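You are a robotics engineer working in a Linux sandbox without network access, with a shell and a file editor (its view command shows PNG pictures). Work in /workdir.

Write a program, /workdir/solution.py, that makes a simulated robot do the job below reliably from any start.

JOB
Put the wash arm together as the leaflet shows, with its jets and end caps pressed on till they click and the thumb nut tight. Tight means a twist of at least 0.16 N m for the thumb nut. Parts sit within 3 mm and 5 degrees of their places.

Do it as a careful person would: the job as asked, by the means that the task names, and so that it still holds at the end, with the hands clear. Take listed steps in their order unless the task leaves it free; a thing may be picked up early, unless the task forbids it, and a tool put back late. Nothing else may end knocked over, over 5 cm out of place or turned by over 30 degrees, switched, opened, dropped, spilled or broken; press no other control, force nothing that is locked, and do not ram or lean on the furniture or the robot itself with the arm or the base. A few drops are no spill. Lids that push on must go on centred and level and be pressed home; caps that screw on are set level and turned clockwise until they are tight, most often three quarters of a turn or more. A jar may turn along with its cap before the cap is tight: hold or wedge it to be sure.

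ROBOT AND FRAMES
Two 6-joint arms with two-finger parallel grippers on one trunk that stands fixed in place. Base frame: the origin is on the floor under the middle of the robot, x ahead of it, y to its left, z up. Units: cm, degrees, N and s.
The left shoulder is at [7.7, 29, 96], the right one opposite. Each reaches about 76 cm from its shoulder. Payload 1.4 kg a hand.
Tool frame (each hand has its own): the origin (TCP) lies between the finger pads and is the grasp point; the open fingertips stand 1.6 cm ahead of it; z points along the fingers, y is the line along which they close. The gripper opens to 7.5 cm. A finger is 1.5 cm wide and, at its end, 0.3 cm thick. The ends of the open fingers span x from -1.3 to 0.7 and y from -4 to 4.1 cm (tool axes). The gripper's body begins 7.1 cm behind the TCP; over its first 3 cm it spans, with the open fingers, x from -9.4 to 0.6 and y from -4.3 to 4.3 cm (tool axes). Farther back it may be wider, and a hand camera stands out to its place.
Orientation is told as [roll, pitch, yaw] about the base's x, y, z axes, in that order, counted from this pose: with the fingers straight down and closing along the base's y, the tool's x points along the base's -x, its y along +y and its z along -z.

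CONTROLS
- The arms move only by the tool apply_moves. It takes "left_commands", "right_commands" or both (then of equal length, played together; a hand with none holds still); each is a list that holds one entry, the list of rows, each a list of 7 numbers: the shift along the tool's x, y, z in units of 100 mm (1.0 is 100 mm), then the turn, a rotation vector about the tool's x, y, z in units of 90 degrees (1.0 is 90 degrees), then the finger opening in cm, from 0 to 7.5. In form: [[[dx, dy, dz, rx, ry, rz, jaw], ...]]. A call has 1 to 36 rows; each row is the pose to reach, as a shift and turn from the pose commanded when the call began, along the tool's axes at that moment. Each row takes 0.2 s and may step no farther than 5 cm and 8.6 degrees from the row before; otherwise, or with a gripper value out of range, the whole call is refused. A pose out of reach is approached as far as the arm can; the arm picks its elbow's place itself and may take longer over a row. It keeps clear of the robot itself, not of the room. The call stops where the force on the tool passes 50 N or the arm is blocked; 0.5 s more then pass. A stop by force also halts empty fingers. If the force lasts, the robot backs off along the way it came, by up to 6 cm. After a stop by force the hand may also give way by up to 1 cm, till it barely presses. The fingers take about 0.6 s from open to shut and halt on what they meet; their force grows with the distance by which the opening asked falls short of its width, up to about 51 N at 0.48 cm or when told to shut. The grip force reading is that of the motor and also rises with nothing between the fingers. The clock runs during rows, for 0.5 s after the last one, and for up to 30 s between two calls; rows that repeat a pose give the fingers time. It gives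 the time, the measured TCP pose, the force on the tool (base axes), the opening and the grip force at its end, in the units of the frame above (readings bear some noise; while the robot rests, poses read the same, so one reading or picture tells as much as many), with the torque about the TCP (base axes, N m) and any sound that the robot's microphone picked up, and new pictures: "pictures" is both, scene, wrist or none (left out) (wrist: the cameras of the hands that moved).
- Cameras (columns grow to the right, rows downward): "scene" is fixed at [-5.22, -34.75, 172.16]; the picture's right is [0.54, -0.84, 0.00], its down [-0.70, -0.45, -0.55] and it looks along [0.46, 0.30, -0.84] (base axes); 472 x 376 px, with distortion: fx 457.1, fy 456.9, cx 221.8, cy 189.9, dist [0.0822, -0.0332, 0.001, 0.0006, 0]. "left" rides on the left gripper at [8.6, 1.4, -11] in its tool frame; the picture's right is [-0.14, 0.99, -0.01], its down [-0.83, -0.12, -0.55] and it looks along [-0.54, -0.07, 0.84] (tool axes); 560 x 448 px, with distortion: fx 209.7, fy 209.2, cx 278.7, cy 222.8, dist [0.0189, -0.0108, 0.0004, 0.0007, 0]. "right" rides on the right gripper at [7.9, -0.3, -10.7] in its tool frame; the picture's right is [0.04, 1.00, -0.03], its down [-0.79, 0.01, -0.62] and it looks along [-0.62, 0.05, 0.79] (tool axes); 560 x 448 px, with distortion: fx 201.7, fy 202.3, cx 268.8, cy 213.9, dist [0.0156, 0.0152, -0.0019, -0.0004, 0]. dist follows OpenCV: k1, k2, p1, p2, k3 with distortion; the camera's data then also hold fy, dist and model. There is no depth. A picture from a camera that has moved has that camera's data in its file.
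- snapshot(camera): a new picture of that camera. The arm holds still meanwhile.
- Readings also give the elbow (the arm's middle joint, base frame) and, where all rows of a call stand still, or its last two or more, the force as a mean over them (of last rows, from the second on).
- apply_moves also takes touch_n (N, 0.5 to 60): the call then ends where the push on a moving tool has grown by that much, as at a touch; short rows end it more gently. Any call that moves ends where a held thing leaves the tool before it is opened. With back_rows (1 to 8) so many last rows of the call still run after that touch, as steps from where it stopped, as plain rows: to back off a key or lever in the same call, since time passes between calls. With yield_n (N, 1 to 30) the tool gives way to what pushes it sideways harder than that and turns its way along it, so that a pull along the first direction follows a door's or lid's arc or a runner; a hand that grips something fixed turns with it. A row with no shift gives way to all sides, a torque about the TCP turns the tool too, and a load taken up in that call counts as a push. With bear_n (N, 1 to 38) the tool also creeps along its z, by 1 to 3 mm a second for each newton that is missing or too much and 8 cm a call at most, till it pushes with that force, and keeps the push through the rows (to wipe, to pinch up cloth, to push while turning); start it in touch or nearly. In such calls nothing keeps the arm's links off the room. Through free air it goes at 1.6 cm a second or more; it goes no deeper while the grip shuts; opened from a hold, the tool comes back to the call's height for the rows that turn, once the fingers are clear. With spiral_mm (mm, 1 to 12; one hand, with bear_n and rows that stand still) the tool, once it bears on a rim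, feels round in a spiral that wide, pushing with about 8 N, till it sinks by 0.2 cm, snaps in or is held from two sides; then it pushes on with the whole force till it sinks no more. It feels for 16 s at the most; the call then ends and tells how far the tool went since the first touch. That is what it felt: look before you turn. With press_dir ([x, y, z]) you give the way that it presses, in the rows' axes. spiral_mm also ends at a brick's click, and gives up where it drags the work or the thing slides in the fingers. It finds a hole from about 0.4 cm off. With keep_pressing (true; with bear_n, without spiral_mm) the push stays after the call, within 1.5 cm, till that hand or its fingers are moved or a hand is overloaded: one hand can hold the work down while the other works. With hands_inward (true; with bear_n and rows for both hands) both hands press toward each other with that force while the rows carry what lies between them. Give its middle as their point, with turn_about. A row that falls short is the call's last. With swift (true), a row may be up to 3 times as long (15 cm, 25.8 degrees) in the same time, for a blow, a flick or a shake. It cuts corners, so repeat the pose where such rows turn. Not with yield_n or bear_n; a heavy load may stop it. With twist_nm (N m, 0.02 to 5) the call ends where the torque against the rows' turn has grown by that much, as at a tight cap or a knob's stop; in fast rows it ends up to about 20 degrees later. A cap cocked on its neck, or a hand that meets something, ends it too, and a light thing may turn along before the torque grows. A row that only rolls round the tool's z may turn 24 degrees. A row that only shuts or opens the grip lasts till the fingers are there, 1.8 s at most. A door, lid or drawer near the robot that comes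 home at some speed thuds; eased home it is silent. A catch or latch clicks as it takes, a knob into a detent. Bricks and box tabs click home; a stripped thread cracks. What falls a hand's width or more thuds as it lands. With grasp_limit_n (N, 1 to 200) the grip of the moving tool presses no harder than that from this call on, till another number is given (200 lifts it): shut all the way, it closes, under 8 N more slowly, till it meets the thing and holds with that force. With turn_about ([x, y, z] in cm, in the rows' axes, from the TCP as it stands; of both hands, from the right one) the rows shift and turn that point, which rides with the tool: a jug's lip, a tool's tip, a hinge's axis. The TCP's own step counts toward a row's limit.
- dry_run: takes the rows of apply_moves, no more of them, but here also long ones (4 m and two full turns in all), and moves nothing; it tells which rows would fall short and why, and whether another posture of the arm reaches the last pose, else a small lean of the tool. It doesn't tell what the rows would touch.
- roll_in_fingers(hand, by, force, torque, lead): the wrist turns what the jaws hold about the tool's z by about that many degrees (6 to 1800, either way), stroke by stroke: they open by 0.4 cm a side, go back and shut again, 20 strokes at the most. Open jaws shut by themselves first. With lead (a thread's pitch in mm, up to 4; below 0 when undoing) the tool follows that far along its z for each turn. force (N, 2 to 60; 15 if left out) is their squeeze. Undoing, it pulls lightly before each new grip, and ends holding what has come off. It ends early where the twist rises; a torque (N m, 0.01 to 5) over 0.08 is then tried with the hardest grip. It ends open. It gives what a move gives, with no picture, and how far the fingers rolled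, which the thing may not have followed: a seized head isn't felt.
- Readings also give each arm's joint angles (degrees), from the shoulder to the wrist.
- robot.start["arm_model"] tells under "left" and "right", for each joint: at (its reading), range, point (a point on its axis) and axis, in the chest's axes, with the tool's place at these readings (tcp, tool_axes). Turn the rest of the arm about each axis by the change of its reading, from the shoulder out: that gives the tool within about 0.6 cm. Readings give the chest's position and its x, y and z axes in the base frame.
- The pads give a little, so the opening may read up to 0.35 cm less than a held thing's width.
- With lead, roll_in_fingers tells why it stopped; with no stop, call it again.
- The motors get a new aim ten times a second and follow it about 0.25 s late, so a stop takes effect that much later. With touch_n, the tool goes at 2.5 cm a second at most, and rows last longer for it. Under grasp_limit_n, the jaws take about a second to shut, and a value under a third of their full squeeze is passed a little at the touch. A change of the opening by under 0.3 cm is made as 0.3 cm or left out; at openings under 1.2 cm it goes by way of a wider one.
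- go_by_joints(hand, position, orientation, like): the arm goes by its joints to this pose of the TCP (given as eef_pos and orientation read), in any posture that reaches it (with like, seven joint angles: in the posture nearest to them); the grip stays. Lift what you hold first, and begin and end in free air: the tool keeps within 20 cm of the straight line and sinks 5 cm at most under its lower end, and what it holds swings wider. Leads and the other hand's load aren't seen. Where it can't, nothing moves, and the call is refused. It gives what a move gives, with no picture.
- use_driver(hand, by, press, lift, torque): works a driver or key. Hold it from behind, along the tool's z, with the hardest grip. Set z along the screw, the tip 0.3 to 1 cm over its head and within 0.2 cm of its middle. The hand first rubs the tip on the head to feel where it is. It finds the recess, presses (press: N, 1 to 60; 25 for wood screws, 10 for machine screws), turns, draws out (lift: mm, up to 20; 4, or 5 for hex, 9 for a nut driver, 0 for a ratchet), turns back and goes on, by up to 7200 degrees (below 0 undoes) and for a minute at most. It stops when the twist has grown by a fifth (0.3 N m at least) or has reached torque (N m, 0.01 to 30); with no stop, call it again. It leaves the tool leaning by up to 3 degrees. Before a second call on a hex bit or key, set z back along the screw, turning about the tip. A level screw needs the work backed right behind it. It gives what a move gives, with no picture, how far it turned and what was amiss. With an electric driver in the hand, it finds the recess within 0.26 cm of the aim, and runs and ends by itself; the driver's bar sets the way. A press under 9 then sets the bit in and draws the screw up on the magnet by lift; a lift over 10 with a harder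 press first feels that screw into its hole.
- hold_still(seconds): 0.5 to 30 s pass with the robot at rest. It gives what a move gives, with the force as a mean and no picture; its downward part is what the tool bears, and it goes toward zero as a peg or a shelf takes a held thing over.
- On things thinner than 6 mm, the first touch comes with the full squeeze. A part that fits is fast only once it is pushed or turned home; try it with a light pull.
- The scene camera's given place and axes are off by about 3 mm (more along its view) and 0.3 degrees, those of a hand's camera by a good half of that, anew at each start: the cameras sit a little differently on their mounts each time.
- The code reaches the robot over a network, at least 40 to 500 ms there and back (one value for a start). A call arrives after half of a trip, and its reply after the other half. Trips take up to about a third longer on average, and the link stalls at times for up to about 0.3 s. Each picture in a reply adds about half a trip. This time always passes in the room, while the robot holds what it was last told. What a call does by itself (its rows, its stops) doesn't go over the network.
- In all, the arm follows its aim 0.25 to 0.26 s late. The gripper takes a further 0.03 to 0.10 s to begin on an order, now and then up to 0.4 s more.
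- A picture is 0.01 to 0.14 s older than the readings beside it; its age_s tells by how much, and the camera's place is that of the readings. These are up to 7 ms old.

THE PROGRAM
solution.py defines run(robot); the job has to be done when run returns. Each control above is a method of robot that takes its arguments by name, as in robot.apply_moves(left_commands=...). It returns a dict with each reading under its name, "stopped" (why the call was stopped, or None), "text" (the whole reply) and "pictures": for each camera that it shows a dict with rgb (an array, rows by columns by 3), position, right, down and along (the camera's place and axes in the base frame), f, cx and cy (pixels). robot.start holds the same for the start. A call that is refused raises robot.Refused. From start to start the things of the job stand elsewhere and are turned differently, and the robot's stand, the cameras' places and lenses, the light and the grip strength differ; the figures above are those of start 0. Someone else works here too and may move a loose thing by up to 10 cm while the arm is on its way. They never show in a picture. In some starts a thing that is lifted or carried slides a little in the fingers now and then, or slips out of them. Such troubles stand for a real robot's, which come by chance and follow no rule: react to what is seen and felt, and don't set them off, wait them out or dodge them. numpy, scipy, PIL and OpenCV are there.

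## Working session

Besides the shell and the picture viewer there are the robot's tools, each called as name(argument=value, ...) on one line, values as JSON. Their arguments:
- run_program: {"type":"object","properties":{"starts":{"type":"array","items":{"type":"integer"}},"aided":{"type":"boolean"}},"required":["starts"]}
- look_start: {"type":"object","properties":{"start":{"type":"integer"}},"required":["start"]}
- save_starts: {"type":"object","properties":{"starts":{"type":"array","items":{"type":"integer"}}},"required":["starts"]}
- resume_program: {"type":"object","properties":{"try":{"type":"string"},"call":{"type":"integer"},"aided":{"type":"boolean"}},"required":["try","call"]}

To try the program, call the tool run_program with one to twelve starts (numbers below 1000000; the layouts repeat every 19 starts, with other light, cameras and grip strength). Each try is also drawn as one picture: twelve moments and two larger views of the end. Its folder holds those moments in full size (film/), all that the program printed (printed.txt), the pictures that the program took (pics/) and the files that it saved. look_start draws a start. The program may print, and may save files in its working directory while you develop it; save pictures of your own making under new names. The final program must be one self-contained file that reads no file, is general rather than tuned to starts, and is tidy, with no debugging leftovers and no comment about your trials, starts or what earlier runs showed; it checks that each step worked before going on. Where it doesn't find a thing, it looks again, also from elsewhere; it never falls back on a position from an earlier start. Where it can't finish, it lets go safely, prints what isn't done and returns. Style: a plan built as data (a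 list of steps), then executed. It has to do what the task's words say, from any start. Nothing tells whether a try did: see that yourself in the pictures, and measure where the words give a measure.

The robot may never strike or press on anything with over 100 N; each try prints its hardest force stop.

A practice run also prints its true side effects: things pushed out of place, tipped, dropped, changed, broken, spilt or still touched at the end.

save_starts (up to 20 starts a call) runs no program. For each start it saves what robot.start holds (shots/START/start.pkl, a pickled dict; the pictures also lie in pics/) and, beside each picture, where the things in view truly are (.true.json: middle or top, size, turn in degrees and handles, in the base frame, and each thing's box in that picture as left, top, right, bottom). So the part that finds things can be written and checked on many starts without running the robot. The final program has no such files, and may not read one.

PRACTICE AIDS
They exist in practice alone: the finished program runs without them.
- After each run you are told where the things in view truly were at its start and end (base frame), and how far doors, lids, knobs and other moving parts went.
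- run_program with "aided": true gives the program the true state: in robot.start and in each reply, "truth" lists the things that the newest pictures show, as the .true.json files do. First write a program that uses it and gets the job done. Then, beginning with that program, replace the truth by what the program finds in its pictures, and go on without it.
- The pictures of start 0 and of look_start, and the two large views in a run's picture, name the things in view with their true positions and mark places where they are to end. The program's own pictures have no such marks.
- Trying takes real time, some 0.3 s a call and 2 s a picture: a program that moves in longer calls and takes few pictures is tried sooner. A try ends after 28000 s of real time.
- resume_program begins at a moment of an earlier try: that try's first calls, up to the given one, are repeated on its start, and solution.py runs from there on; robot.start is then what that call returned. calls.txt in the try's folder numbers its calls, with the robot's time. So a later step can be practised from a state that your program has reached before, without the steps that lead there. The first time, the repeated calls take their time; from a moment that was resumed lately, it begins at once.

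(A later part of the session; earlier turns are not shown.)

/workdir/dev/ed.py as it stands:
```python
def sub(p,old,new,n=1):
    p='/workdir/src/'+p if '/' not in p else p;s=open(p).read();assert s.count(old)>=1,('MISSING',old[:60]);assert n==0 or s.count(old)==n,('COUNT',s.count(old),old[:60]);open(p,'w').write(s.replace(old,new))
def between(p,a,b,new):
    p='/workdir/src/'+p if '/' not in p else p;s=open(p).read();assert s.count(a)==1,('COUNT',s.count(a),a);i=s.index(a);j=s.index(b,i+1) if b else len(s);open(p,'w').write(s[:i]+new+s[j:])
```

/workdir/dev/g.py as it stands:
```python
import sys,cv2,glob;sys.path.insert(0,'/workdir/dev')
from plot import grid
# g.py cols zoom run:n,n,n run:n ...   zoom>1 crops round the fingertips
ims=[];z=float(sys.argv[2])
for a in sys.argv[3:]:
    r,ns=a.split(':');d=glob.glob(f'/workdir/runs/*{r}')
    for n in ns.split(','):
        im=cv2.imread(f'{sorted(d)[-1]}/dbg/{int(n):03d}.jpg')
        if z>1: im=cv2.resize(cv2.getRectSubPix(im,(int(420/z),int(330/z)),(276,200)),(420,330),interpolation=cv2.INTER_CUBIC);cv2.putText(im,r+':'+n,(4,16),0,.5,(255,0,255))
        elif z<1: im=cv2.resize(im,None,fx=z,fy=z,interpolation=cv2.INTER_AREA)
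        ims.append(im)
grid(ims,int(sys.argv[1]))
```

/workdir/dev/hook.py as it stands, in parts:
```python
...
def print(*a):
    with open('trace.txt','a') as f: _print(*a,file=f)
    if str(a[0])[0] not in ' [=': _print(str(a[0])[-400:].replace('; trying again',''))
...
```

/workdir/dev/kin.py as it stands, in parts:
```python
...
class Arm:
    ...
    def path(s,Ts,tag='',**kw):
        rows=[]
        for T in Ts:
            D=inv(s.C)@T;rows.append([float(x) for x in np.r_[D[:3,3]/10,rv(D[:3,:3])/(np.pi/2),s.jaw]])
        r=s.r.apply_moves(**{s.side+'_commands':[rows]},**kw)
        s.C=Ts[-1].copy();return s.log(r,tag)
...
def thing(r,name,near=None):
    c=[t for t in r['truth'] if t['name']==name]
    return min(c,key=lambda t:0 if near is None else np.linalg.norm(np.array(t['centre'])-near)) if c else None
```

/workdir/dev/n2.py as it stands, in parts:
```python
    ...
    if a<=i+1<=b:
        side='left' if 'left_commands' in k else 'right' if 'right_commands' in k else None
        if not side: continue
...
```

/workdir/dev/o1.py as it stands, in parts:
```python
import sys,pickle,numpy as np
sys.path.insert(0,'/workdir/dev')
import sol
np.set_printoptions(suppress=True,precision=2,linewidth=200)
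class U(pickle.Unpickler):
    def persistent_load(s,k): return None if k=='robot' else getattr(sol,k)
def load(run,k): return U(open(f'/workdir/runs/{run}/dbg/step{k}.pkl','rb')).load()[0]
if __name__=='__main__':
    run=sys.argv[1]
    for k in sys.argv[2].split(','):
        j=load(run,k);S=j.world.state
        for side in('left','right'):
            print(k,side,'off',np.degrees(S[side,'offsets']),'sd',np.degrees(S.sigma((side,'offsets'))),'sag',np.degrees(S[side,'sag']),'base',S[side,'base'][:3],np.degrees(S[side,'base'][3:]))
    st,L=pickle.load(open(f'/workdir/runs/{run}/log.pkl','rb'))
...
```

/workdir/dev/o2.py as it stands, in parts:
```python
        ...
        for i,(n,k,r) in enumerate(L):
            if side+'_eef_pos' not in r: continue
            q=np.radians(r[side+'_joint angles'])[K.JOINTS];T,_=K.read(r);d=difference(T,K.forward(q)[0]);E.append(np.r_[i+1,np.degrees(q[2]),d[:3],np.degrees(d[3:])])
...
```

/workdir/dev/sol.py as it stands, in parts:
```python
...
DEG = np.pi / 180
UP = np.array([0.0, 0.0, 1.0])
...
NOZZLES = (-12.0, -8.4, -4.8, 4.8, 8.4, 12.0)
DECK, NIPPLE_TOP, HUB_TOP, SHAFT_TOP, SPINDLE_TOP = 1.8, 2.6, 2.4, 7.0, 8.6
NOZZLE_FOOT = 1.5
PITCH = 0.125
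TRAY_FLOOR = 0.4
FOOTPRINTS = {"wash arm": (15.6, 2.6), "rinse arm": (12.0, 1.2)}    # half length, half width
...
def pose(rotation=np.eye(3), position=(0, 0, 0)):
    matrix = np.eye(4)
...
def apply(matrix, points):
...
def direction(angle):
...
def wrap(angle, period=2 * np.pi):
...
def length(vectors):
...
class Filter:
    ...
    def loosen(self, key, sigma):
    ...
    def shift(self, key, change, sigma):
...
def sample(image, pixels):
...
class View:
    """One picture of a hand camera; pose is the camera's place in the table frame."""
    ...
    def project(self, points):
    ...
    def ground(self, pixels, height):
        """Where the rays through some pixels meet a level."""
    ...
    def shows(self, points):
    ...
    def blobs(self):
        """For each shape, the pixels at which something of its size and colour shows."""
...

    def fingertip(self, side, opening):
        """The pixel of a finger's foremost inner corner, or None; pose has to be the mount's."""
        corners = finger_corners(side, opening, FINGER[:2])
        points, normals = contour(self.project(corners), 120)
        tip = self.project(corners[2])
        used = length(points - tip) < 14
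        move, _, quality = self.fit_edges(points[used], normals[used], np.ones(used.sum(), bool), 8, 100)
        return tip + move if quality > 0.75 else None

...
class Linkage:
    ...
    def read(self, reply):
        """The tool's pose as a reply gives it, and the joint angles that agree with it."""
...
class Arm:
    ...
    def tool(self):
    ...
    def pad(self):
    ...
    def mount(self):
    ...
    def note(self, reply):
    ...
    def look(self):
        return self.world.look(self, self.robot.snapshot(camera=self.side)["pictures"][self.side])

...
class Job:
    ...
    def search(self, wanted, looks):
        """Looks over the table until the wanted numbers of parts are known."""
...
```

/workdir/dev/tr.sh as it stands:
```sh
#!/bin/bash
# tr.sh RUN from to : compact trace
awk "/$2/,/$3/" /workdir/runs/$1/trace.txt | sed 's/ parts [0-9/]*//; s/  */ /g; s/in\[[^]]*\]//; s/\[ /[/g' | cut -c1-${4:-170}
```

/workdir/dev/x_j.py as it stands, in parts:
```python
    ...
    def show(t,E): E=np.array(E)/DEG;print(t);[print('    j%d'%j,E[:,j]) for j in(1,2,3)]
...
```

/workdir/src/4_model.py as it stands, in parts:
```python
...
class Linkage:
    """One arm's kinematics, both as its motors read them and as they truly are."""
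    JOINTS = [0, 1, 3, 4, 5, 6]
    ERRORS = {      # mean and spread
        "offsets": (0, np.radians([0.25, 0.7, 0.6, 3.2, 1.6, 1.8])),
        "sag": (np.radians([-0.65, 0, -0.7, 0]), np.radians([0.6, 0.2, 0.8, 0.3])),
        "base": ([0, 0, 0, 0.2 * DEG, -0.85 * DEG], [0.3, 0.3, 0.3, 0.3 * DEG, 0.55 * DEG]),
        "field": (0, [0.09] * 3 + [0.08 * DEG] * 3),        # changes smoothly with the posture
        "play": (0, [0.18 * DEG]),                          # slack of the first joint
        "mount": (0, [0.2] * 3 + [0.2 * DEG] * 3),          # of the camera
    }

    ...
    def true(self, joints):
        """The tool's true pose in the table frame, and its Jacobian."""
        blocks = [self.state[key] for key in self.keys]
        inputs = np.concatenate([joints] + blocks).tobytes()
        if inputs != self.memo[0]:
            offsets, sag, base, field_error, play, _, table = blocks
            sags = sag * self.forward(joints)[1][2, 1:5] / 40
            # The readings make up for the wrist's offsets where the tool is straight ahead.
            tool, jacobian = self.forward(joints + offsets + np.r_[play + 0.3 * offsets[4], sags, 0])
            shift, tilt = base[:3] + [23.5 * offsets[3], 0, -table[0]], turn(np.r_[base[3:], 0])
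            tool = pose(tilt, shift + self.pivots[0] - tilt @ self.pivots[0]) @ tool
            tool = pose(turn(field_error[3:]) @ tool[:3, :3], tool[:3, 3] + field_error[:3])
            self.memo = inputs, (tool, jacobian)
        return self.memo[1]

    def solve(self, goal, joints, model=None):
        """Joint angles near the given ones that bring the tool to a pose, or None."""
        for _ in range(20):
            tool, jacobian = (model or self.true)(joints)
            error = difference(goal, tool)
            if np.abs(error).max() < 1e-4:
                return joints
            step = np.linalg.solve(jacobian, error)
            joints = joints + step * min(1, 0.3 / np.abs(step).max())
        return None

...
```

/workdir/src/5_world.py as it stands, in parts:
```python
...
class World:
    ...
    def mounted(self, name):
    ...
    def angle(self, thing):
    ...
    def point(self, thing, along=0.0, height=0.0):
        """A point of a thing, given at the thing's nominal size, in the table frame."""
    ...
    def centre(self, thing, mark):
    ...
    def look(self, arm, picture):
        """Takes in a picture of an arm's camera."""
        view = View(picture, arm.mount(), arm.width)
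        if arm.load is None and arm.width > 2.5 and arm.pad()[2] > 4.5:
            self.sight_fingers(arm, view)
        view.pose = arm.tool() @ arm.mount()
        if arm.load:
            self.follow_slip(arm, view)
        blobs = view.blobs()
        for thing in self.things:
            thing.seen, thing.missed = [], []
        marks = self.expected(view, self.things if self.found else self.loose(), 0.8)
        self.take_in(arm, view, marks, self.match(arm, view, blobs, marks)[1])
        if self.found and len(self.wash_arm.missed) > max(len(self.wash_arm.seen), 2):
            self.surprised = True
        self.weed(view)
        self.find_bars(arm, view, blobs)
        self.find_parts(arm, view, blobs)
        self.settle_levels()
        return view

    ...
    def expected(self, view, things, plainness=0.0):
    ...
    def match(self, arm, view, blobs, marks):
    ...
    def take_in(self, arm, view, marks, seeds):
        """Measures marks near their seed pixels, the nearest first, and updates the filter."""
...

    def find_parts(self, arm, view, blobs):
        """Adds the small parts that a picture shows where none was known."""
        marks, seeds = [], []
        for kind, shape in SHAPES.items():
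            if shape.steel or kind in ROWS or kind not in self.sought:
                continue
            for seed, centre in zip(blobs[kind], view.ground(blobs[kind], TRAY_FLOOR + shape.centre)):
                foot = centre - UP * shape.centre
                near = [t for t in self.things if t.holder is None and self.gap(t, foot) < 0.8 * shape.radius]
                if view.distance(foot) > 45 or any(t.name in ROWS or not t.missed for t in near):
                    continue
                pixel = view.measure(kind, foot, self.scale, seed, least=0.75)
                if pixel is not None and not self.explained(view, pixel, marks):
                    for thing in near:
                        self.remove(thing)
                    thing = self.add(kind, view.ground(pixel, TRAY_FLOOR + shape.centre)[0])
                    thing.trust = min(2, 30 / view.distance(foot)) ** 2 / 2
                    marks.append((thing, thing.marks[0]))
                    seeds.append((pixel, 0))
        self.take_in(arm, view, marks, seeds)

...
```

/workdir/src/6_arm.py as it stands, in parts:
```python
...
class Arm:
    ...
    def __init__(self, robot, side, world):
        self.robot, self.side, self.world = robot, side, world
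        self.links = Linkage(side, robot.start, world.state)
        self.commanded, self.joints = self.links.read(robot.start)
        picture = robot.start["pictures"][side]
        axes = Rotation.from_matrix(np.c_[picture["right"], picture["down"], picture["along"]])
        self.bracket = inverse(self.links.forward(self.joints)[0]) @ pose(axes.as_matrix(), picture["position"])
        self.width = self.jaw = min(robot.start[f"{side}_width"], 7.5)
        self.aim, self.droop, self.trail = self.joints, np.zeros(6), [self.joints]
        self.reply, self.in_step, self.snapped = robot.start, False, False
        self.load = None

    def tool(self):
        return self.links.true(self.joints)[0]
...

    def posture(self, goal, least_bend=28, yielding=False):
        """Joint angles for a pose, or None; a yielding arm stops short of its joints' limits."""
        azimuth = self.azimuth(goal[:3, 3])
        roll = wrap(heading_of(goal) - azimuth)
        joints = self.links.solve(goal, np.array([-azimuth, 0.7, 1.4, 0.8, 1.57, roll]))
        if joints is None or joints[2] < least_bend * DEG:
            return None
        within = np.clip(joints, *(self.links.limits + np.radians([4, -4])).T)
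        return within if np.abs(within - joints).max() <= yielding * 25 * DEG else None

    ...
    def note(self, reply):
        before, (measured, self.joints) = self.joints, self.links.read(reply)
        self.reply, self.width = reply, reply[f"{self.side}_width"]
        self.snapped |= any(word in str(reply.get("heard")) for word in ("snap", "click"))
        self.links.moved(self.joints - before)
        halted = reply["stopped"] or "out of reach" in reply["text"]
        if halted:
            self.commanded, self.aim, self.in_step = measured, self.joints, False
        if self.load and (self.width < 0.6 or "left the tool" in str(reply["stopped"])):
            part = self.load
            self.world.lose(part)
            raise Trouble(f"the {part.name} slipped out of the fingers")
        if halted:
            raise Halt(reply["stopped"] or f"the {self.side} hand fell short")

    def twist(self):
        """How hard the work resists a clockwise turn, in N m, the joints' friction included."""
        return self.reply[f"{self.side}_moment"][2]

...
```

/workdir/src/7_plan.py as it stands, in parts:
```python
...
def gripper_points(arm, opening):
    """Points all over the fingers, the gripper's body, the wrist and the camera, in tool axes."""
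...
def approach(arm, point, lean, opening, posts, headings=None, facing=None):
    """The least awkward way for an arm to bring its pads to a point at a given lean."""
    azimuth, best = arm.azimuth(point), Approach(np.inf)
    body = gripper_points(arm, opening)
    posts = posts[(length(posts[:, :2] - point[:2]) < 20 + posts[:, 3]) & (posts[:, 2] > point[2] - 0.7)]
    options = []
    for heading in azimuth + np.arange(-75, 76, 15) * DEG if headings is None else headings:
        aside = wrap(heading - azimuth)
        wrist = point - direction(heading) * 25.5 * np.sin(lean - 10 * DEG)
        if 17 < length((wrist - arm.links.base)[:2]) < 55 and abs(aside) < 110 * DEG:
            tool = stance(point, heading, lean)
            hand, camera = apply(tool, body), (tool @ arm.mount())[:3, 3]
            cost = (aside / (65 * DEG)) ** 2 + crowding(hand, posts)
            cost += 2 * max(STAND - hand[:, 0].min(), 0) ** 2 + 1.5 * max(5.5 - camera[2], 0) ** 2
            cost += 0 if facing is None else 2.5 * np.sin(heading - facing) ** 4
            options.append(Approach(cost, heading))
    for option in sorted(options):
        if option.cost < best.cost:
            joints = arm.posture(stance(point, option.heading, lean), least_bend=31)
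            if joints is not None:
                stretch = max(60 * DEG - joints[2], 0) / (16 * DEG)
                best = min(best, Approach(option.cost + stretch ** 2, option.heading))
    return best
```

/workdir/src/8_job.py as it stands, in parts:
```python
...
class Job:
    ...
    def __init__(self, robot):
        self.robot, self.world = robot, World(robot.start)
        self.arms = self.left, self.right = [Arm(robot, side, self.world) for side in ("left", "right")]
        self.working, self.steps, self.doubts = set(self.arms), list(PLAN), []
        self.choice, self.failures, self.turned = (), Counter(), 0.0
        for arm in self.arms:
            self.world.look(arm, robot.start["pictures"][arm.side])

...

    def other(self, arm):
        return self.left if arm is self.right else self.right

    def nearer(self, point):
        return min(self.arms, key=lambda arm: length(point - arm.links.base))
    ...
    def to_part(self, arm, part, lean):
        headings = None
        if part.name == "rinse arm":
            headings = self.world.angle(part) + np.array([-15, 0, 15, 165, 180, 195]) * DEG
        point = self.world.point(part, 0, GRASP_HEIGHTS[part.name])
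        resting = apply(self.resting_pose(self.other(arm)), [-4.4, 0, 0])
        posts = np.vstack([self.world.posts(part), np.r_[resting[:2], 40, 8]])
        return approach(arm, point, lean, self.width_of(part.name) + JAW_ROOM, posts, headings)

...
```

```bash
cd /workdir && cat > dev/o3.py <<'EOF'
# frozen-model position error per picture vs truth: o3.py RUN step [maxelbow]
from o1 import *
from sol import *
def scan(run,k,emax,show=False):
    j=load(run,k);W=j.world;st,L=pickle.load(open(f'/workdir/runs/{run}/log.pkl','rb'));out=[]
    for i,(n,kw,r) in enumerate(L):
        for side,p in r['pictures'].items():
            A=j.left if side=='left' else j.right
            if side+'_joint angles' not in r: continue
            _,q=A.links.read(r)
            if np.degrees(q[2])>emax: continue
            A.joints=q;W.state.mean[W.state.slots[side,'field']]=0;W.state.mean[W.state.slots[side,'play']]=0
            v=View({**p,'rgb':cv2.imdecode(p['rgb'],1)},A.mount(),r[side+'_width']);v.pose=A.tool()@A.mount();B=v.blobs();D=[]
            for t in r['truth']:
                if t['name'] in('wash jet','wide jet','end cap','thrust ring','thumb nut'):
                    d=np.array(t['centre'][:2])-v.ground(B[t['name']],t['centre'][2]-W.state['table'][0])[:,:2];D+=list(d[length(d)<4])
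            if len(D)<2: continue
            D=np.array(D);n=(length(D[:,None]-D)<.5);b=n.sum(1).argmax()
            if n[b].sum()>=2: out.append((i+1,side[0],np.degrees(q),D[n[b]].mean(0),n[b].sum(),23.5*W.state[side,'offsets'][3]))
    return out
if __name__=='__main__':
    for o in scan(sys.argv[1],sys.argv[2],float(sys.argv[3])): print(o[0],o[1],o[2].round(0),o[3],o[4],'c %.1f'%o[5])
EOF
cd dev; python3 o3.py 021_start12 4 62 | head -40; echo; python3 o3.py 021_start6 15 48 | grep " r "
```

```text
139 r [ 45.  56.  43.  62. 103.  45.] [-0.12 -0.53] 5 c 2.5
141 r [ 46.  59.  55.  47. 104.  45.] [0.81 0.15] 4 c 2.5
152 r [ 46.  61.  55.  47. 103.  45.] [1.17 0.46] 3 c 2.5
157 r [ 46.  60.  54.  49. 103.  45.] [0.37 0.22] 3 c 2.5
164 r [ 43.  50.  53.  60. 100.  44.] [ 0.58 -0.44] 5 c 2.5
177 r [ 43.  55.  61.  50. 101.  45.] [0.64 0.22] 3 c 2.5
178 r [ 8. 62. 46. 52. 92. -0.] [-2.89 -0.67] 2 c 2.5
182 r [ 8. 62. 35. 62. 92. -0.] [-3.15 -0.88] 2 c 2.5
187 r [ 8. 66. 50. 40. 92. -0.] [-2.   -0.48] 2 c 2.5
243 r [ 42.  56.  58.  57. 103.  45.] [0.7 0.3] 3 c 2.5
244 r [ 42.  56.  60.  55. 103.  46.] [-1.02  0.96] 3 c 2.5
254 r [ 42.  57.  59.  56. 103.  46.] [-1.26  0.94] 3 c 2.5
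259 r [42. 39. 53. 65. 91.  1.] [-0.07 -0.41] 3 c 2.5

428 r [ 39.  68.  35.  32.  76. -14.] [1.57 0.54] 6 c -2.0
429 r [ 39.  69.  40.  25.  76. -15.] [1.31 1.32] 4 c -2.0
441 r [ 38.  70.  46.  21.  76. -16.] [1.41 1.74] 2 c -2.0
442 r [ 39.  69.  33.  33.  76. -15.] [1.79 0.37] 6 c -2.0
443 r [ 39.  70.  41.  25.  76. -15.] [1.5  1.23] 4 c -2.0
464 r [ 40.  66.  39.  30.  77. -14.] [1.27 0.85] 6 c -2.0
465 r [ 40.  66.  46.  21.  76. -14.] [1.35 1.55] 4 c -2.0
```

```bash
cd /workdir/dev && cat > o4.py <<'EOF'
from o3 import *
import glob
R=[]
for d in sorted(glob.glob('/workdir/runs/021_*')):
    run=d.split('/')[-1];out=scan(run,4,56)
    for s in 'lr':
        o=[x for x in out if x[1]==s]
        if o:
            e=np.array([x[3] for x in o]);q=np.array([x[2] for x in o]);k=np.argsort(q[:,2])[:4]
            print(run[4:],s,'c %.1f'%o[0][5],'n',len(o),'big',(length(e)>1).sum(),' | '.join(f"c{o[i][0]} az{q[i,0]:.0f} sh{q[i,1]:.0f} el{q[i,2]:.0f} {e[i].round(1)}" for i in k),flush=True)
EOF
python3 o4.py; /workdir/dev/tr.sh 021_start12 "STEP 5" "stay on" 200 | head -24
```

```text
start10 l c 0.6 n 6 big 3 c302 az30 sh54 el50 [-0.2  0. ] | c19 az51 sh66 el53 [ 1.2 -0.4] | c17 az51 sh64 el53 [ 0.7 -0.2] | c16 az51 sh59 el53 [-1.4  0.6]
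start10 r c -0.1 n 11 big 10 c354 az36 sh62 el35 [-0.4 -0.8] | c384 az36 sh66 el44 [0.6 1.5] | c357 az37 sh66 el47 [0.8 1.9] | c364 az37 sh65 el48 [0.8 2. ]
start12 r c 2.5 n 9 big 4 c182 az8 sh62 el35 [-3.1 -0.9] | c139 az45 sh56 el43 [-0.1 -0.5] | c178 az8 sh62 el46 [-2.9 -0.7] | c187 az8 sh66 el50 [-2.  -0.5]
start13 l c 0.5 n 48 big 18 c223 az14 sh63 el33 [-0.2  1.1] | c66 az19 sh61 el36 [0.1 1.4] | c865 az23 sh62 el36 [-0.1 -0.3] | c269 az10 sh60 el38 [-0.1  0.4]
start13 r c -0.6 n 7 big 2 c165 az33 sh62 el35 [-0.3 -0.6] | c187 az32 sh56 el45 [-0.1  0.2] | c167 az33 sh64 el48 [0.5 0.5] | c173 az33 sh65 el48 [0.2 0.3]
start15 l c -1.4 n 53 big 15 c74 az26 sh64 el32 [ 0.7 -0.8] | c329 az17 sh61 el37 [0.4 0.1] | c238 az47 sh60 el37 [-0.6 -0.1] | c273 az21 sh60 el38 [0.4 0.2]
start15 r c 0.5 n 2 big 0 c158 az-1 sh65 el52 [-0.4 -0.3] | c159 az-1 sh66 el53 [-0.   0.1]
start16 l c 0.9 n 3 big 3 c19 az46 sh58 el54 [-0.9  0.5] | c20 az46 sh62 el54 [-1.7  0.5] | c22 az46 sh64 el55 [-2.3  0.9]
start16 r c 0.3 n 15 big 9 c166 az45 sh63 el33 [-0.5 -1. ] | c180 az14 sh63 el45 [-0.4 -0.2] | c179 az46 sh66 el46 [-2.2  1.4] | c169 az46 sh66 el46 [-1.3 -2.5]
start17 l c 1.4 n 3 big 1 c59 az57 sh59 el52 [-0.   0.6] | c60 az57 sh61 el55 [-0.1  0.8] | c61 az57 sh63 el56 [-0.4  1.1]
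start17 r c 0.5 n 20 big 7 c83 az52 sh60 el37 [-0.4 -0.6] | c295 az56 sh58 el42 [-0.3 -0.5] | c103 az50 sh57 el43 [-0.2 -0.4] | c299 az56 sh59 el45 [-0.6 -0.6]
start18 l c -0.9 n 28 big 0 c429 az33 sh56 el45 [ 0.1 -0.2] | c564 az32 sh56 el47 [ 0.2 -0. ] | c440 az32 sh56 el52 [ 0.1 -0.2] | c441 az32 sh56 el52 [ 0.1 -0.3]
start18 r c 0.5 n 12 big 1 c42 az47 sh62 el37 [-0.1 -0.1] | c56 az47 sh65 el46 [-0.2 -0.2] | c44 az47 sh65 el47 [-0.1 -0.4] | c51 az47 sh66 el48 [-0.  -0.1]
start4 l c 0.3 n 12 big 5 c35 az50 sh68 el36 [-0.3  0.7] | c36 az50 sh70 el40 [ 0.8 -0.5] | c37 az50 sh72 el42 [ 0.9 -0.4] | c38 az50 sh71 el43 [ 0.5 -0.7]
start4 r c 0.1 n 3 big 1 c233 az43 sh58 el44 [-0.1 -0.7] | c284 az41 sh55 el48 [-0. -1.] | c235 az43 sh62 el54 [1.2 0.7]
start5 l c 1.2 n 26 big 19 c394 az29 sh64 el31 [-1.5 -0.7] | c395 az28 sh64 el34 [-1.5 -0.7] | c246 az24 sh61 el36 [-1.1 -0.5] | c245 az24 sh61 el36 [-1.  -0.4]
start5 r c -0.0 n 8 big 4 c577 az31 sh61 el41 [-0.3 -0.3] | c578 az31 sh62 el49 [-0.3 -1.1] | c748 az31 sh55 el53 [-0.2 -0.3] | c172 az8 sh60 el54 [-0.3 -0.1]
start6 l c -0.4 n 21 big 0 c83 az52 sh64 el43 [-0.1  0.4] | c60 az39 sh63 el45 [0. 0.] | c84 az53 sh65 el49 [0.2 0.3] | c87 az53 sh67 el49 [0.1 0.1]
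start6 r c -1.8 n 12 big 8 c442 az39 sh69 el33 [1.7 0.5] | c428 az39 sh68 el35 [1.5 0.7] | c464 az40 sh66 el39 [1.3 1. ] | c429 az39 sh69 el40 [1.3 1.5]
start7 l c 2.6 n 8 big 7 c344 az40 sh55 el53 [-1.4 -0.2] | c351 az40 sh52 el53 [-1.2 -0.2] | c329 az40 sh55 el53 [-1.4 -0.3] | c364 az40 sh54 el53 [-1.3 -0.3]
start7 r c 1.3 n 6 big 3 c49 az40 sh63 el33 [-0.7 -1.5] | c64 az41 sh66 el43 [-0.8 -0.6] | c51 az40 sh66 el45 [-0.7 -0.8] | c55 az40 sh66 el46 [-0.7 -0.7]
start9 l c -1.0 n 16 big 0 c53 az49 sh66 el39 [-0.1  0. ] | c54 az49 sh69 el44 [-0.6  0.1] | c55 az49 sh69 el45 [-0.8  0.2] | c57 az49 sh69 el45 [-0.8 -0. ]
start9 r c -1.1 n 14 big 2 c164 az20 sh68 el40 [ 0.3 -0.7] | c165 az21 sh69 el44 [1. 0.] | c385 az26 sh64 el44 [-0.1 -1.1] | c166 az21 sh71 el45 [ 0.  -0.8]
=== STEP 5 wash jet@-10.0 call 177 t 410 scale 1.063
[177 410s] click_on wash jet@-10.0
[177 410s] pick R 14 wash jet[60.1 -23.2 0.4]
 #84 c178 r pick.travel pad[60.28 -23.14 6.49] w3.09 wash 0/0 off[0.16 0.09 5.12] 0/1
wash jet: the wash jet isn't where it was
[178 415s] recover
 #85 c182 r recover.rise pad[60.38 -23.18 10.84] w4.07 wash 0/0
[182 424s] click_on wash jet@-10.0
 #86 c183 r look_at.travel pad[53.5 -24.12 16.24] w0.00 wash 0/0
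[183 426s] pick R 18 wash jet[62.5 -23. 0.3]
 #87 c184 r pick.travel pad[62.76 -22.89 6.45] w3.11 wash 0/0 off[0.31 0.12 5.24] 1/0
 #88 c185 r pick.hover pad[62.66 -23.08 3.44] w3.11 wash 0/0 off[0.26 -0.09 2.17] 1/0
 #89 c186 r pick.hover pad[62.76 -22.9 1.86] w3.11 wash 0/0 off[0.41 0.11 0.54] 1/0
 #90 c187 r pick.hover pad[62.73 -23.02 1.56] w3.11 wash 0/0 off[0.4 -0.02 0.22] 1/0
 #91 c188 r pick.hover pad[62.36 -23.04 1.58] w3.11 wash 0/0 off[0.05 -0.03 0.23] 1/0
 #92 c190 r pick.look pad[62.44 -22.9 1.55] w1.60 wash 0/0 off[0.11 0.01 0.2 ] 1/0
 #93 c192 r carry_to.travel pad[43.74 0.5 12.83] w1.60 wash 9/0 load 1/0  rel[-10.82 -0.2 11.67] TRUE[-11.04 0.43 12.1 ] tilt 1
 #94 c194 r line_up.hover pad[43.61 0.69 4.23] w1.60 wash 7/0 load 1/0  rel[-10.71 -0.01 3.08] TRUE[-10.88 0.59 3.5 ] tilt 0
 #95 c196 r line_up.look pad[43.68 0.76 4.24] w1.60 wash 7/0 load 1/0  rel[-10.61 -0.06 3.09] TRUE[-10.76 0.53 3.5 ] tilt 1
 #96 c203 r line_up.look pad[43.67 0.76 4.24] w1.60 wash 7/0 load 1/0  rel[-10.61 -0.05 3.09] TRUE[-10.76 0.53 3.5 ] tilt 1
 #97 c205 r touch_down.bear pad[43.43 0.56 3.45] w1.60 wash 7/0 load 1/0  rel[-10.89 0.12 2.31] TRUE[-11.04 0.74 2.8 ] tilt 1
[208 478s] leave wash jet@-10.0 R
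 #98 c212 r leave.rise pad[43. 0.3 4.92] w2.29 wash 7/1 TILT wash jet [38.1, 0.5, 75.4] 180
[212 486s] press_home wash jet@-10.0 R 36
```

```bash
cd /workdir/dev && cat > o5.py <<'EOF'
from o3 import *
import plot
run,s=sys.argv[1],sys.argv[2]
st,L=pickle.load(open(f'/workdir/runs/{run}/log.pkl','rb'))
out=[o for o in scan(run,4,200) if o[1]==s];side={'l':'left','r':'right'}[s]
pickle.dump(out,open(f'/tmp/scan_{run}_{s}.pkl','wb'))
im=np.full((700,900,3),255,np.uint8)
for o in out:
    p=np.array(L[o[0]-1][2][side+'_eef_pos']);a=np.array([450-(p[1]-(-15 if s=='r' else 20))*11,780-p[0]*11]);b=a-o[3][::-1]*25
    col=(255,0,0) if p[2]<80 else (0,150,0) if p[2]<88 else (0,0,255)
    cv2.circle(im,tuple(np.int32(a)),2,col,-1);cv2.line(im,tuple(np.int32(a)),tuple(np.int32(b)),col,1,cv2.LINE_AA)
for x in range(20,70,10): cv2.putText(im,str(x),(5,780-x*11),0,.5,(0,0,0))
cv2.putText(im,f'{run} {s} c={out[0][5]:.1f}',(300,20),0,.6,(0,0,0))
cv2.imwrite(f'/workdir/v/{sys.argv[3]}.png',im[:560])
EOF
python3 o5.py 021_start12 r a & python3 o5.py 021_start7 l b; wait; python3 -c "
import cv2,numpy as np
cv2.imwrite('/workdir/v/a.png',np.hstack([cv2.imread('/workdir/v/a.png'),cv2.imread('/workdir/v/b.png')]))"
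```

```text
(no output)
```

View /workdir/v/a.png

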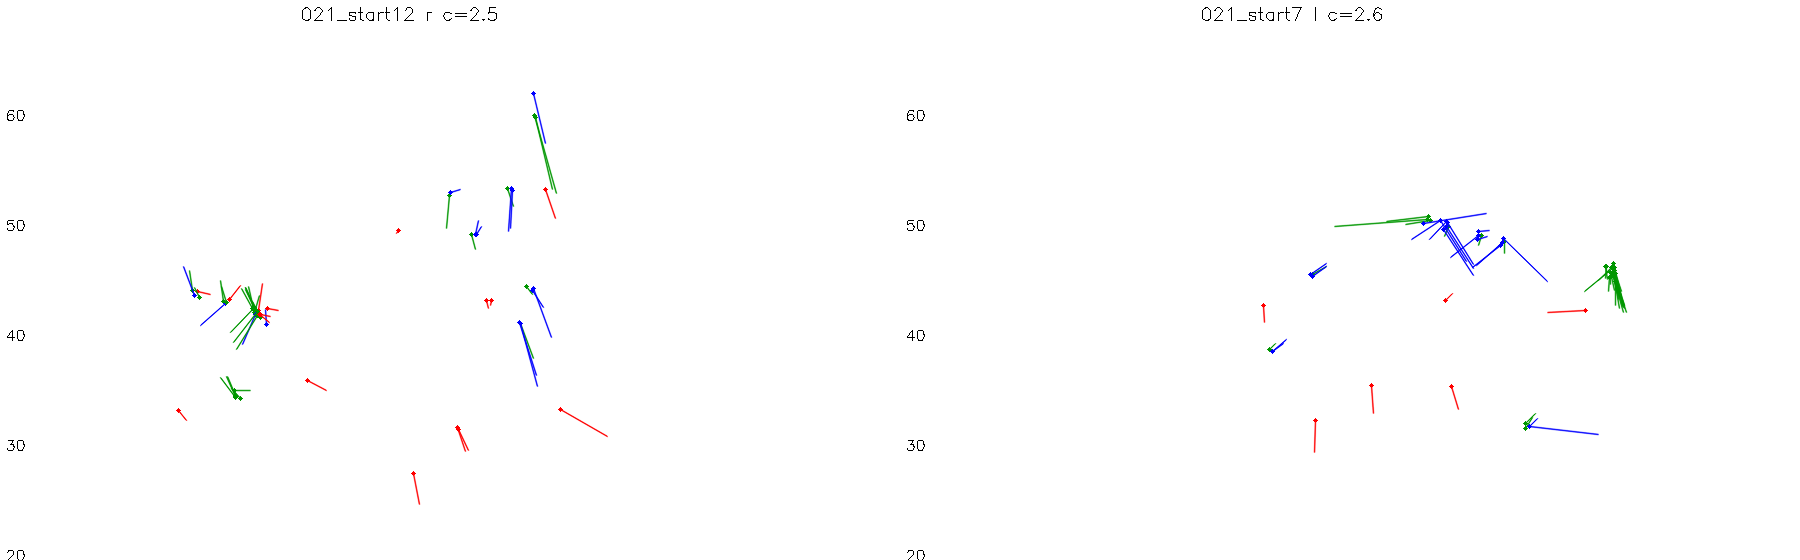

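```bash
cd /workdir && rm -rf src_bak6 && cp -r src src_bak6 && python3 - <<'EOF'
import pickle
st,L=pickle.load(open('/workdir/runs/021_start5/log.pkl','rb'))
for c in (732,739,740):
    r=L[c-1][2];print(c,r['right_eef_pos'],r['right_orientation'],r['right_joint angles'],r['text'][:300] if c==740 else '')
EOF
cat > /tmp/e1.py <<'EOF'
import sys;sys.path.insert(0,'/workdir/dev')
from ed import *
# --- both arms fall out of step at a stop
sub('6_arm.py','''        self.load = None

''','''        self.load = self.other = None

''')
sub('6_arm.py','''            self.commanded, self.aim, self.in_step = measured, self.joints, False
''','''            self.lose_step(reply)
        if reply["stopped"]:
            self.other.lose_step(reply)
''')
sub('6_arm.py','''        before, (measured, self.joints) = self.joints, self.links.read(reply)
''','''        before, self.joints = self.joints, self.links.read(reply)[1]
''')
sub('6_arm.py','''    def twist(self):
''','''    def lose_step(self, reply):
        """Notes that the robot has made the measured pose the commanded one."""
        self.commanded, self.joints = self.links.read(reply)
        self.aim, self.in_step = self.joints, False

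    def twist(self):
''')
sub('8_job.py','''        self.working, self.steps, self.doubts''','''        self.left.other, self.right.other = self.right, self.left
        self.working, self.steps, self.doubts''')
sub('8_job.py','''    def other(self, arm):
        return self.left if arm is self.right else self.right

''','')
sub('8_job.py','self.other(arm)','arm.other',0)
sub('8_job.py','''        other = arm.other
        hand, others = gripper_points(arm, 6), cKDTree(apply(other.tool(), gripper_points(other, 0)))
''','''        hand, others = gripper_points(arm, 6), cKDTree(apply(arm.other.tool(), gripper_points(arm.other, 0)))
''')
# --- true bend of the elbow
sub('4_model.py','''    def solve(self''','''    def bend(self, joints):
        """The elbow's angle, as read or as it truly is, whichever is straighter."""
        straight, reach = 14 * DEG, 51.6
        farther = max(self.LEVER * self.state[self.side, "offsets"][3] * np.cos(joints[0]), 0)
        return min(straight + 2 * np.arccos(min(np.cos((joints[2] - straight) / 2) + farther / reach, 1)), joints[2])

    def solve(self''')
sub('4_model.py','''    ERRORS = {''','''    LEVER = 23.5    # from the wrist to the tool
    ERRORS = {''')
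sub('4_model.py','[23.5 * offsets[3]','[self.LEVER * offsets[3]')
sub('4_model.py','def solve(self, goal, joints, model=None)','def solve(self, goal, joints)')
sub('4_model.py','(model or self.true)(joints)','self.true(joints)')
sub('6_arm.py','least_bend=28,','least_bend=31,')
sub('6_arm.py','joints[2] < least_bend','self.links.bend(joints) < least_bend')
sub('7_plan.py','least_bend=31','least_bend=35')
sub('7_plan.py','60 * DEG - joints[2]','60 * DEG - arm.links.bend(joints)')
# --- wide association for the wash arm, angle scan for the rinse arm
sub('5_world.py','''        self.take_in(arm, view, marks, self.match(arm, view, blobs, marks)[1])
        if self.found and''','''        score, seeds = self.match(arm, view, blobs, marks)
        if self.found:
            firm = self.state.cov.copy()
            self.state.loosen(self.wash_arm, [1.2, 1.2, 0, 4 * DEG])
            pushed_score, pushed_seeds = self.match(arm, view, blobs, marks)
            self.state.cov, seeds = (self.state.cov, pushed_seeds) if pushed_score > score + 5 else (firm, seeds)
        self.take_in(arm, view, marks, seeds)
        if self.found and''')
sub('5_world.py','''    def find_parts(self''','''    def find_swing(self, arm, view, thing):
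        """Finds the rinse arm anew where it has swung round on the spindle."""
        hub = self.centre(thing, ("nozzle", 0.0, NOZZLE_FOOT))
        swings = np.arange(-90, 90) * DEG
        axes = self.scale * np.array([direction(self.angle(thing) + swing) for swing in swings])
        bright = cKDTree(view.ground(view.blobs()["nozzle"], hub[2]))
        score = np.exp(-(bright.query(hub + np.multiply.outer(NOZZLES, axes))[0] / 0.6) ** 2).sum(0)
        tube = hub + np.multiply.outer((-10.2, -6.6, 6.6, 10.2), axes)
        score -= (view.shows(tube) & (sample(view.shade, view.project(tube)) > -0.25)).sum(0)
        if score.max() > 1.8:
            self.state.shift(thing, [0, 0, 0, swings[score.argmax()]], [0, 0, 0, 3 * DEG])
            thing.seen, thing.missed = [], []
            marks = self.expected(view, [thing])
            self.take_in(arm, view, marks, self.match(arm, view, blobs=view.blobs(), marks=marks)[1])

    def find_parts(self''')
EOF
python3 /tmp/e1.py; grep -n "shade" src/*.py
```

```text
732 [22.77, -27.56, 93.79] [5.1, -13.5, 4.8] [3.3, -25.9, 0.0, 133.4, 59.2, 84.5, -1.5] 
739 [22.75, -27.57, 93.78] [5.1, -13.4, 4.8] [3.3, -25.9, 0.0, 133.4, 59.2, 84.5, -1.5] 
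740 [22.65, -27.45, 93.29] [5.5, -13.8, 4.8] [3.2, -26.5, 0.0, 134.8, 58.0, 84.1, -1.6] t: 1885.8
left_eef_pos: [20.99, 37.41, 96.42]
left_orientation: [0.6, -3.2, 24.8]
left_force: [2.3, 0.3, 0.6]
left_moment: [0.01, 0.01, 0.04]
left_width: 0.0
left_gripper_force: 30.2
left_joint angles: [-25.6, -16.4, 0.0, 121.7, 71.5, 90.5, -0.8]
left_elbow: [1.1, 27.59, 121.29]
right_eef_pos: [22.6
src/3_view.py:51:        self.shade = np.log(self.colour.mean(2) + 0.1)
src/3_view.py:109:        shade = np.log(colour.mean(2) + 0.1)
src/3_view.py:118:            "nozzle": shade,
src/3_view.py:124:            smooth = blur(likeness.get(kind, -shade), sigma)
src/5_world.py:293:        score -= (view.shows(tube) & (sample(view.shade, view.project(tube)) > -0.25)).sum(0)
```

```bash
cd /workdir && for r in 4 5 6 7 10 13 15 16 17 18; do echo -n "$r: "; grep "skew" runs/021_start$r/trace.txt | grep -o "rinse [0-9/]* z[0-9.]* a[0-9.]*" | tr '\n' '|'; echo; done; python3 dev/g.py 3 1 021_start5:262 021_start13:219,254
```

```text
4: rinse 4/2 z4.56 a90.7|rinse 2/2 z4.58 a91.0|rinse 3/1 z4.58 a90.7|
5: rinse 3/2 z4.42 a98.2|
6: rinse 4/2 z4.43 a91.4|rinse 4/1 z4.50 a91.4|
7: rinse 4/1 z4.47 a89.4|rinse 3/1 z4.55 a89.2|
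10: rinse 4/2 z4.48 a90.8|rinse 2/2 z4.58 a90.8|rinse 3/1 z4.57 a90.5|
13: rinse 5/2 z4.40 a90.1|rinse 4/1 z4.50 a90.1|
15: rinse 3/3 z4.38 a90.1|rinse 2/2 z4.48 a90.2|rinse 5/0 z4.48 a90.0|
16: rinse 4/2 z4.47 a91.2|rinse 2/2 z4.49 a91.4|rinse 3/1 z4.49 a90.5|
17: rinse 3/3 z4.41 a91.6|rinse 2/2 z4.41 a92.0|rinse 2/2 z4.41 a90.2|rinse 3/2 z4.41 a91.6|
18: rinse 2/4 z4.75 a91.5|rinse 2/4 z4.75 a90.9|rinse 1/6 z4.74 a90.7|rinse 3/2 z4.78 a89.0|
```

View /workdir/v/a.png

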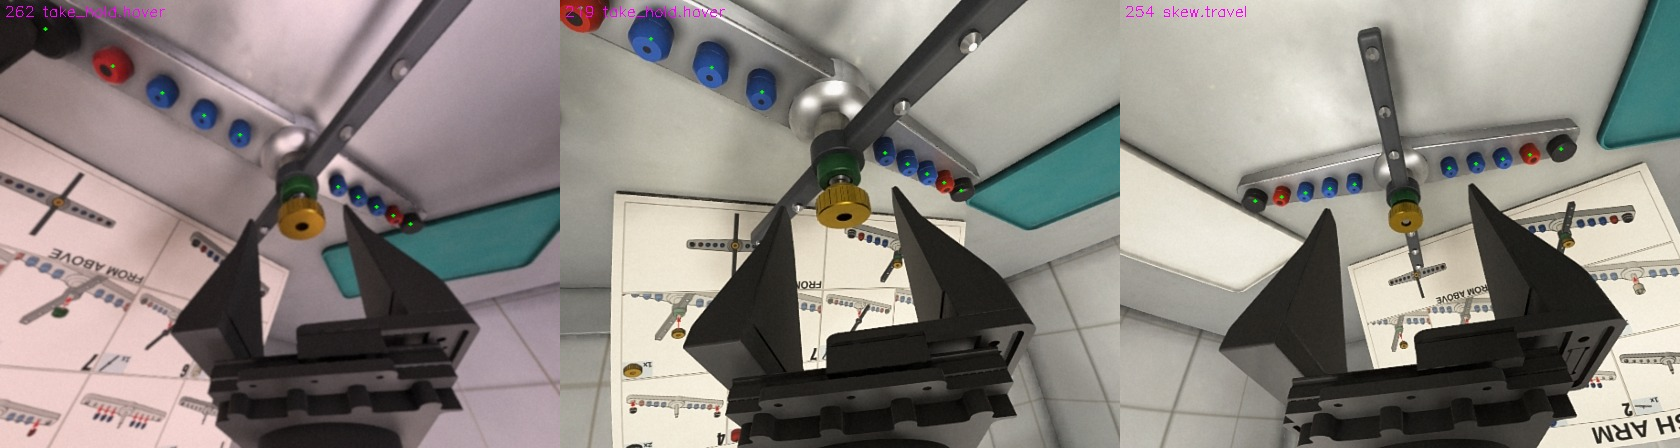

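```bash
cd /workdir && cat > /tmp/e2.py <<'EOF'
import sys;sys.path.insert(0,'/workdir/dev')
from ed import *
between('5_world.py','    def find_swing(self','    def find_parts(self','')
sub('3_view.py','''    def fingertip(self''','''    def tube(self, hub, scale):
        """The angle of the rinse arm's dark tube round the foot of its hub, or None if it doesn't show."""
        half_width, bottom, top = TUBE
        angles = np.arange(0, 180, 0.25) * DEG
        along = np.array([direction(angle) for angle in angles])
        line = hub + scale * np.multiply.outer(np.r_[-12.5:-3:0.5, 3.5:13:0.5], along)
        steps = []
        for across in np.cross(UP, along), np.cross(along, UP):
            facing = across @ (self.pose[:3, 3] - hub) > half_width
            edge = line + scale * (half_width * across + np.where(facing, bottom, top)[:, None] * UP)
            inner, outer = (sample(self.shade, self.project(edge + aside * across)) for aside in (-0.25, 0.25))
            steps.append(np.clip((outer - inner) / 0.4, 0, 1) * self.shows(edge))
        score = np.convolve(np.tile(np.min(steps, 0).sum(0), 2), np.hanning(15) / 7, "same")
        return angles[score.argmax() % len(angles)] if score.max() > 6 else None

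    def fingertip(self''')
sub('1_head.py','''NOZZLE_FOOT = 1.5
''','''NOZZLE_FOOT = 1.5
TUBE = 0.7, 0.3, NOZZLE_FOOT        # of the rinse arm: half width, bottom, top
''')
EOF
python3 /tmp/e2.py; python3 build.py lib; cat > dev/o6.py <<'EOF'
from o1 import *
from sol import *
import glob,re,inspect,textwrap
def views():
    V=[]
    for d in sorted(glob.glob('/workdir/runs/021_*')):
        run=d.split('/')[-1];st,L=pickle.load(open(d+'/log.pkl','rb'));T=open(d+'/trace.txt').read()
        for k in (13,16):
            m=re.search(rf'=== STEP {k} .* call (\d+)',T)
            if not m: continue
            j=load(run,k);W=j.world;n=0;R=W.mounted('rinse arm');R.marks=[]
            for name,kw,r in L[int(m[1]):]:
                A=j.left if 'left_commands' in kw or 'left' in (kw.get('hand'),kw.get('camera')) else j.right
                if name!='snapshot': A.note(r)
                if r['pictures']:
                    if A.width<7.3 or n>5: break
                    p=r['pictures'][A.side];v=W.look(A,{**p,'rgb':cv2.imdecode(p['rgb'],1)});n+=1;t={x['name']:x for x in r['truth']}
                    V.append((run,k,v,W.point(W.wash_arm,0,4.4),W.scale,W.angle(W.wash_arm),t['rinse arm']['yaw']-t['wash arm']['yaw'],A.pad()[2]))
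    return V
V=views()
src=textwrap.dedent(inspect.getsource(View.tube)).replace('return angles[score.argmax() % len(angles)] if score.max() > 6 else None','k=score.argmax()%720;return angles[k],score.max(),np.roll(score[360:1080],360-k)[30:-30].max()')
exec(src,sol.__dict__)
for hw in (.6,.7,.8):
    for b in (0,.3,.6):
        sol.TUBE=(hw,b,1.5);o=np.array([sol.tube(x[2],x[3],x[4]) for x in V]);e=np.degrees(wrap(o[:,0]-[x[5]+x[6]*DEG+np.pi/2 for x in V],np.pi));print(hw,b,'score',o[:,1].mean().round(1),o[:,1].min().round(1),'2nd',o[:,2].max().round(1),'err',e.std().round(2),np.abs(e).max().round(1))
        if (hw,b)==(.7,.3): print(' '.join(f'{x[0][9:]}/z{x[7]:.0f}:{ee:.1f}({s[1]:.0f},{s[2]:.0f})' for x,ee,s in zip(V,e,o)))
EOF
cd dev && python3 o6.py
```

```text
0.6 0 score 23.2 7.2 2nd 11.3 err 9.16 42.8
0.6 0.3 score 24.1 10.6 2nd 11.7 err 0.63 1.4
0.6 0.6 score 22.6 8.0 2nd 11.8 err 0.82 2.5
0.7 0 score 20.0 5.6 2nd 9.4 err 11.1 43.0
0.7 0.3 score 23.2 9.3 2nd 9.4 err 0.67 1.4
10/z13:-1.0(29,3) 10/z13:0.4(26,3) 10/z14:0.7(26,6) 13/z13:-0.4(33,4) 13/z13:-0.2(28,4) 15/z14:0.1(31,3) 15/z14:0.7(26,3) 15/z14:0.7(24,4) 16/z14:0.4(33,4) 16/z14:-0.6(30,4) 16/z14:-0.4(30,4) 17/z14:-0.8(29,4) 17/z14:0.8(27,4) 17/z14:0.8(28,4) 17/z14:0.7(21,4) 18/z14:-0.8(21,5) 18/z14:-0.5(25,4) 18/z14:-1.0(19,9) 18/z7:-0.6(20,5) 18/z5:-0.6(20,6) 18/z5:-0.6(19,6) 18/z14:-0.8(17,5) 4/z14:-0.7(34,3) 4/z14:-0.3(29,3) 4/z14:-0.2(27,4) 5/z14:-1.4(16,3) 5/z8:-1.1(16,4) 5/z6:-1.1(14,4) 5/z6:-1.3(15,4) 6/z14:-0.7(24,5) 6/z14:-0.5(23,5) 7/z14:0.7(18,7) 7/z13:1.1(19,6) 9/z14:-0.2(14,4) 9/z14:0.1(30,3) 9/z14:0.0(17,4) 9/z7:0.6(14,6) 9/z5:-0.2(9,7) 9/z5:-0.0(9,8) 9/z14:-1.2(31,3) 9/z14:-0.6(30,4)
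0.7 0.6 score 23.5 9.0 2nd 9.7 err 0.8 2.1
0.8 0 score 12.2 2.8 2nd 5.8 err 32.05 88.9
0.8 0.3 score 16.3 6.6 2nd 10.7 err 13.39 86.5
0.8 0.6 score 18.9 9.0 2nd 10.8 err 1.08 2.4
```

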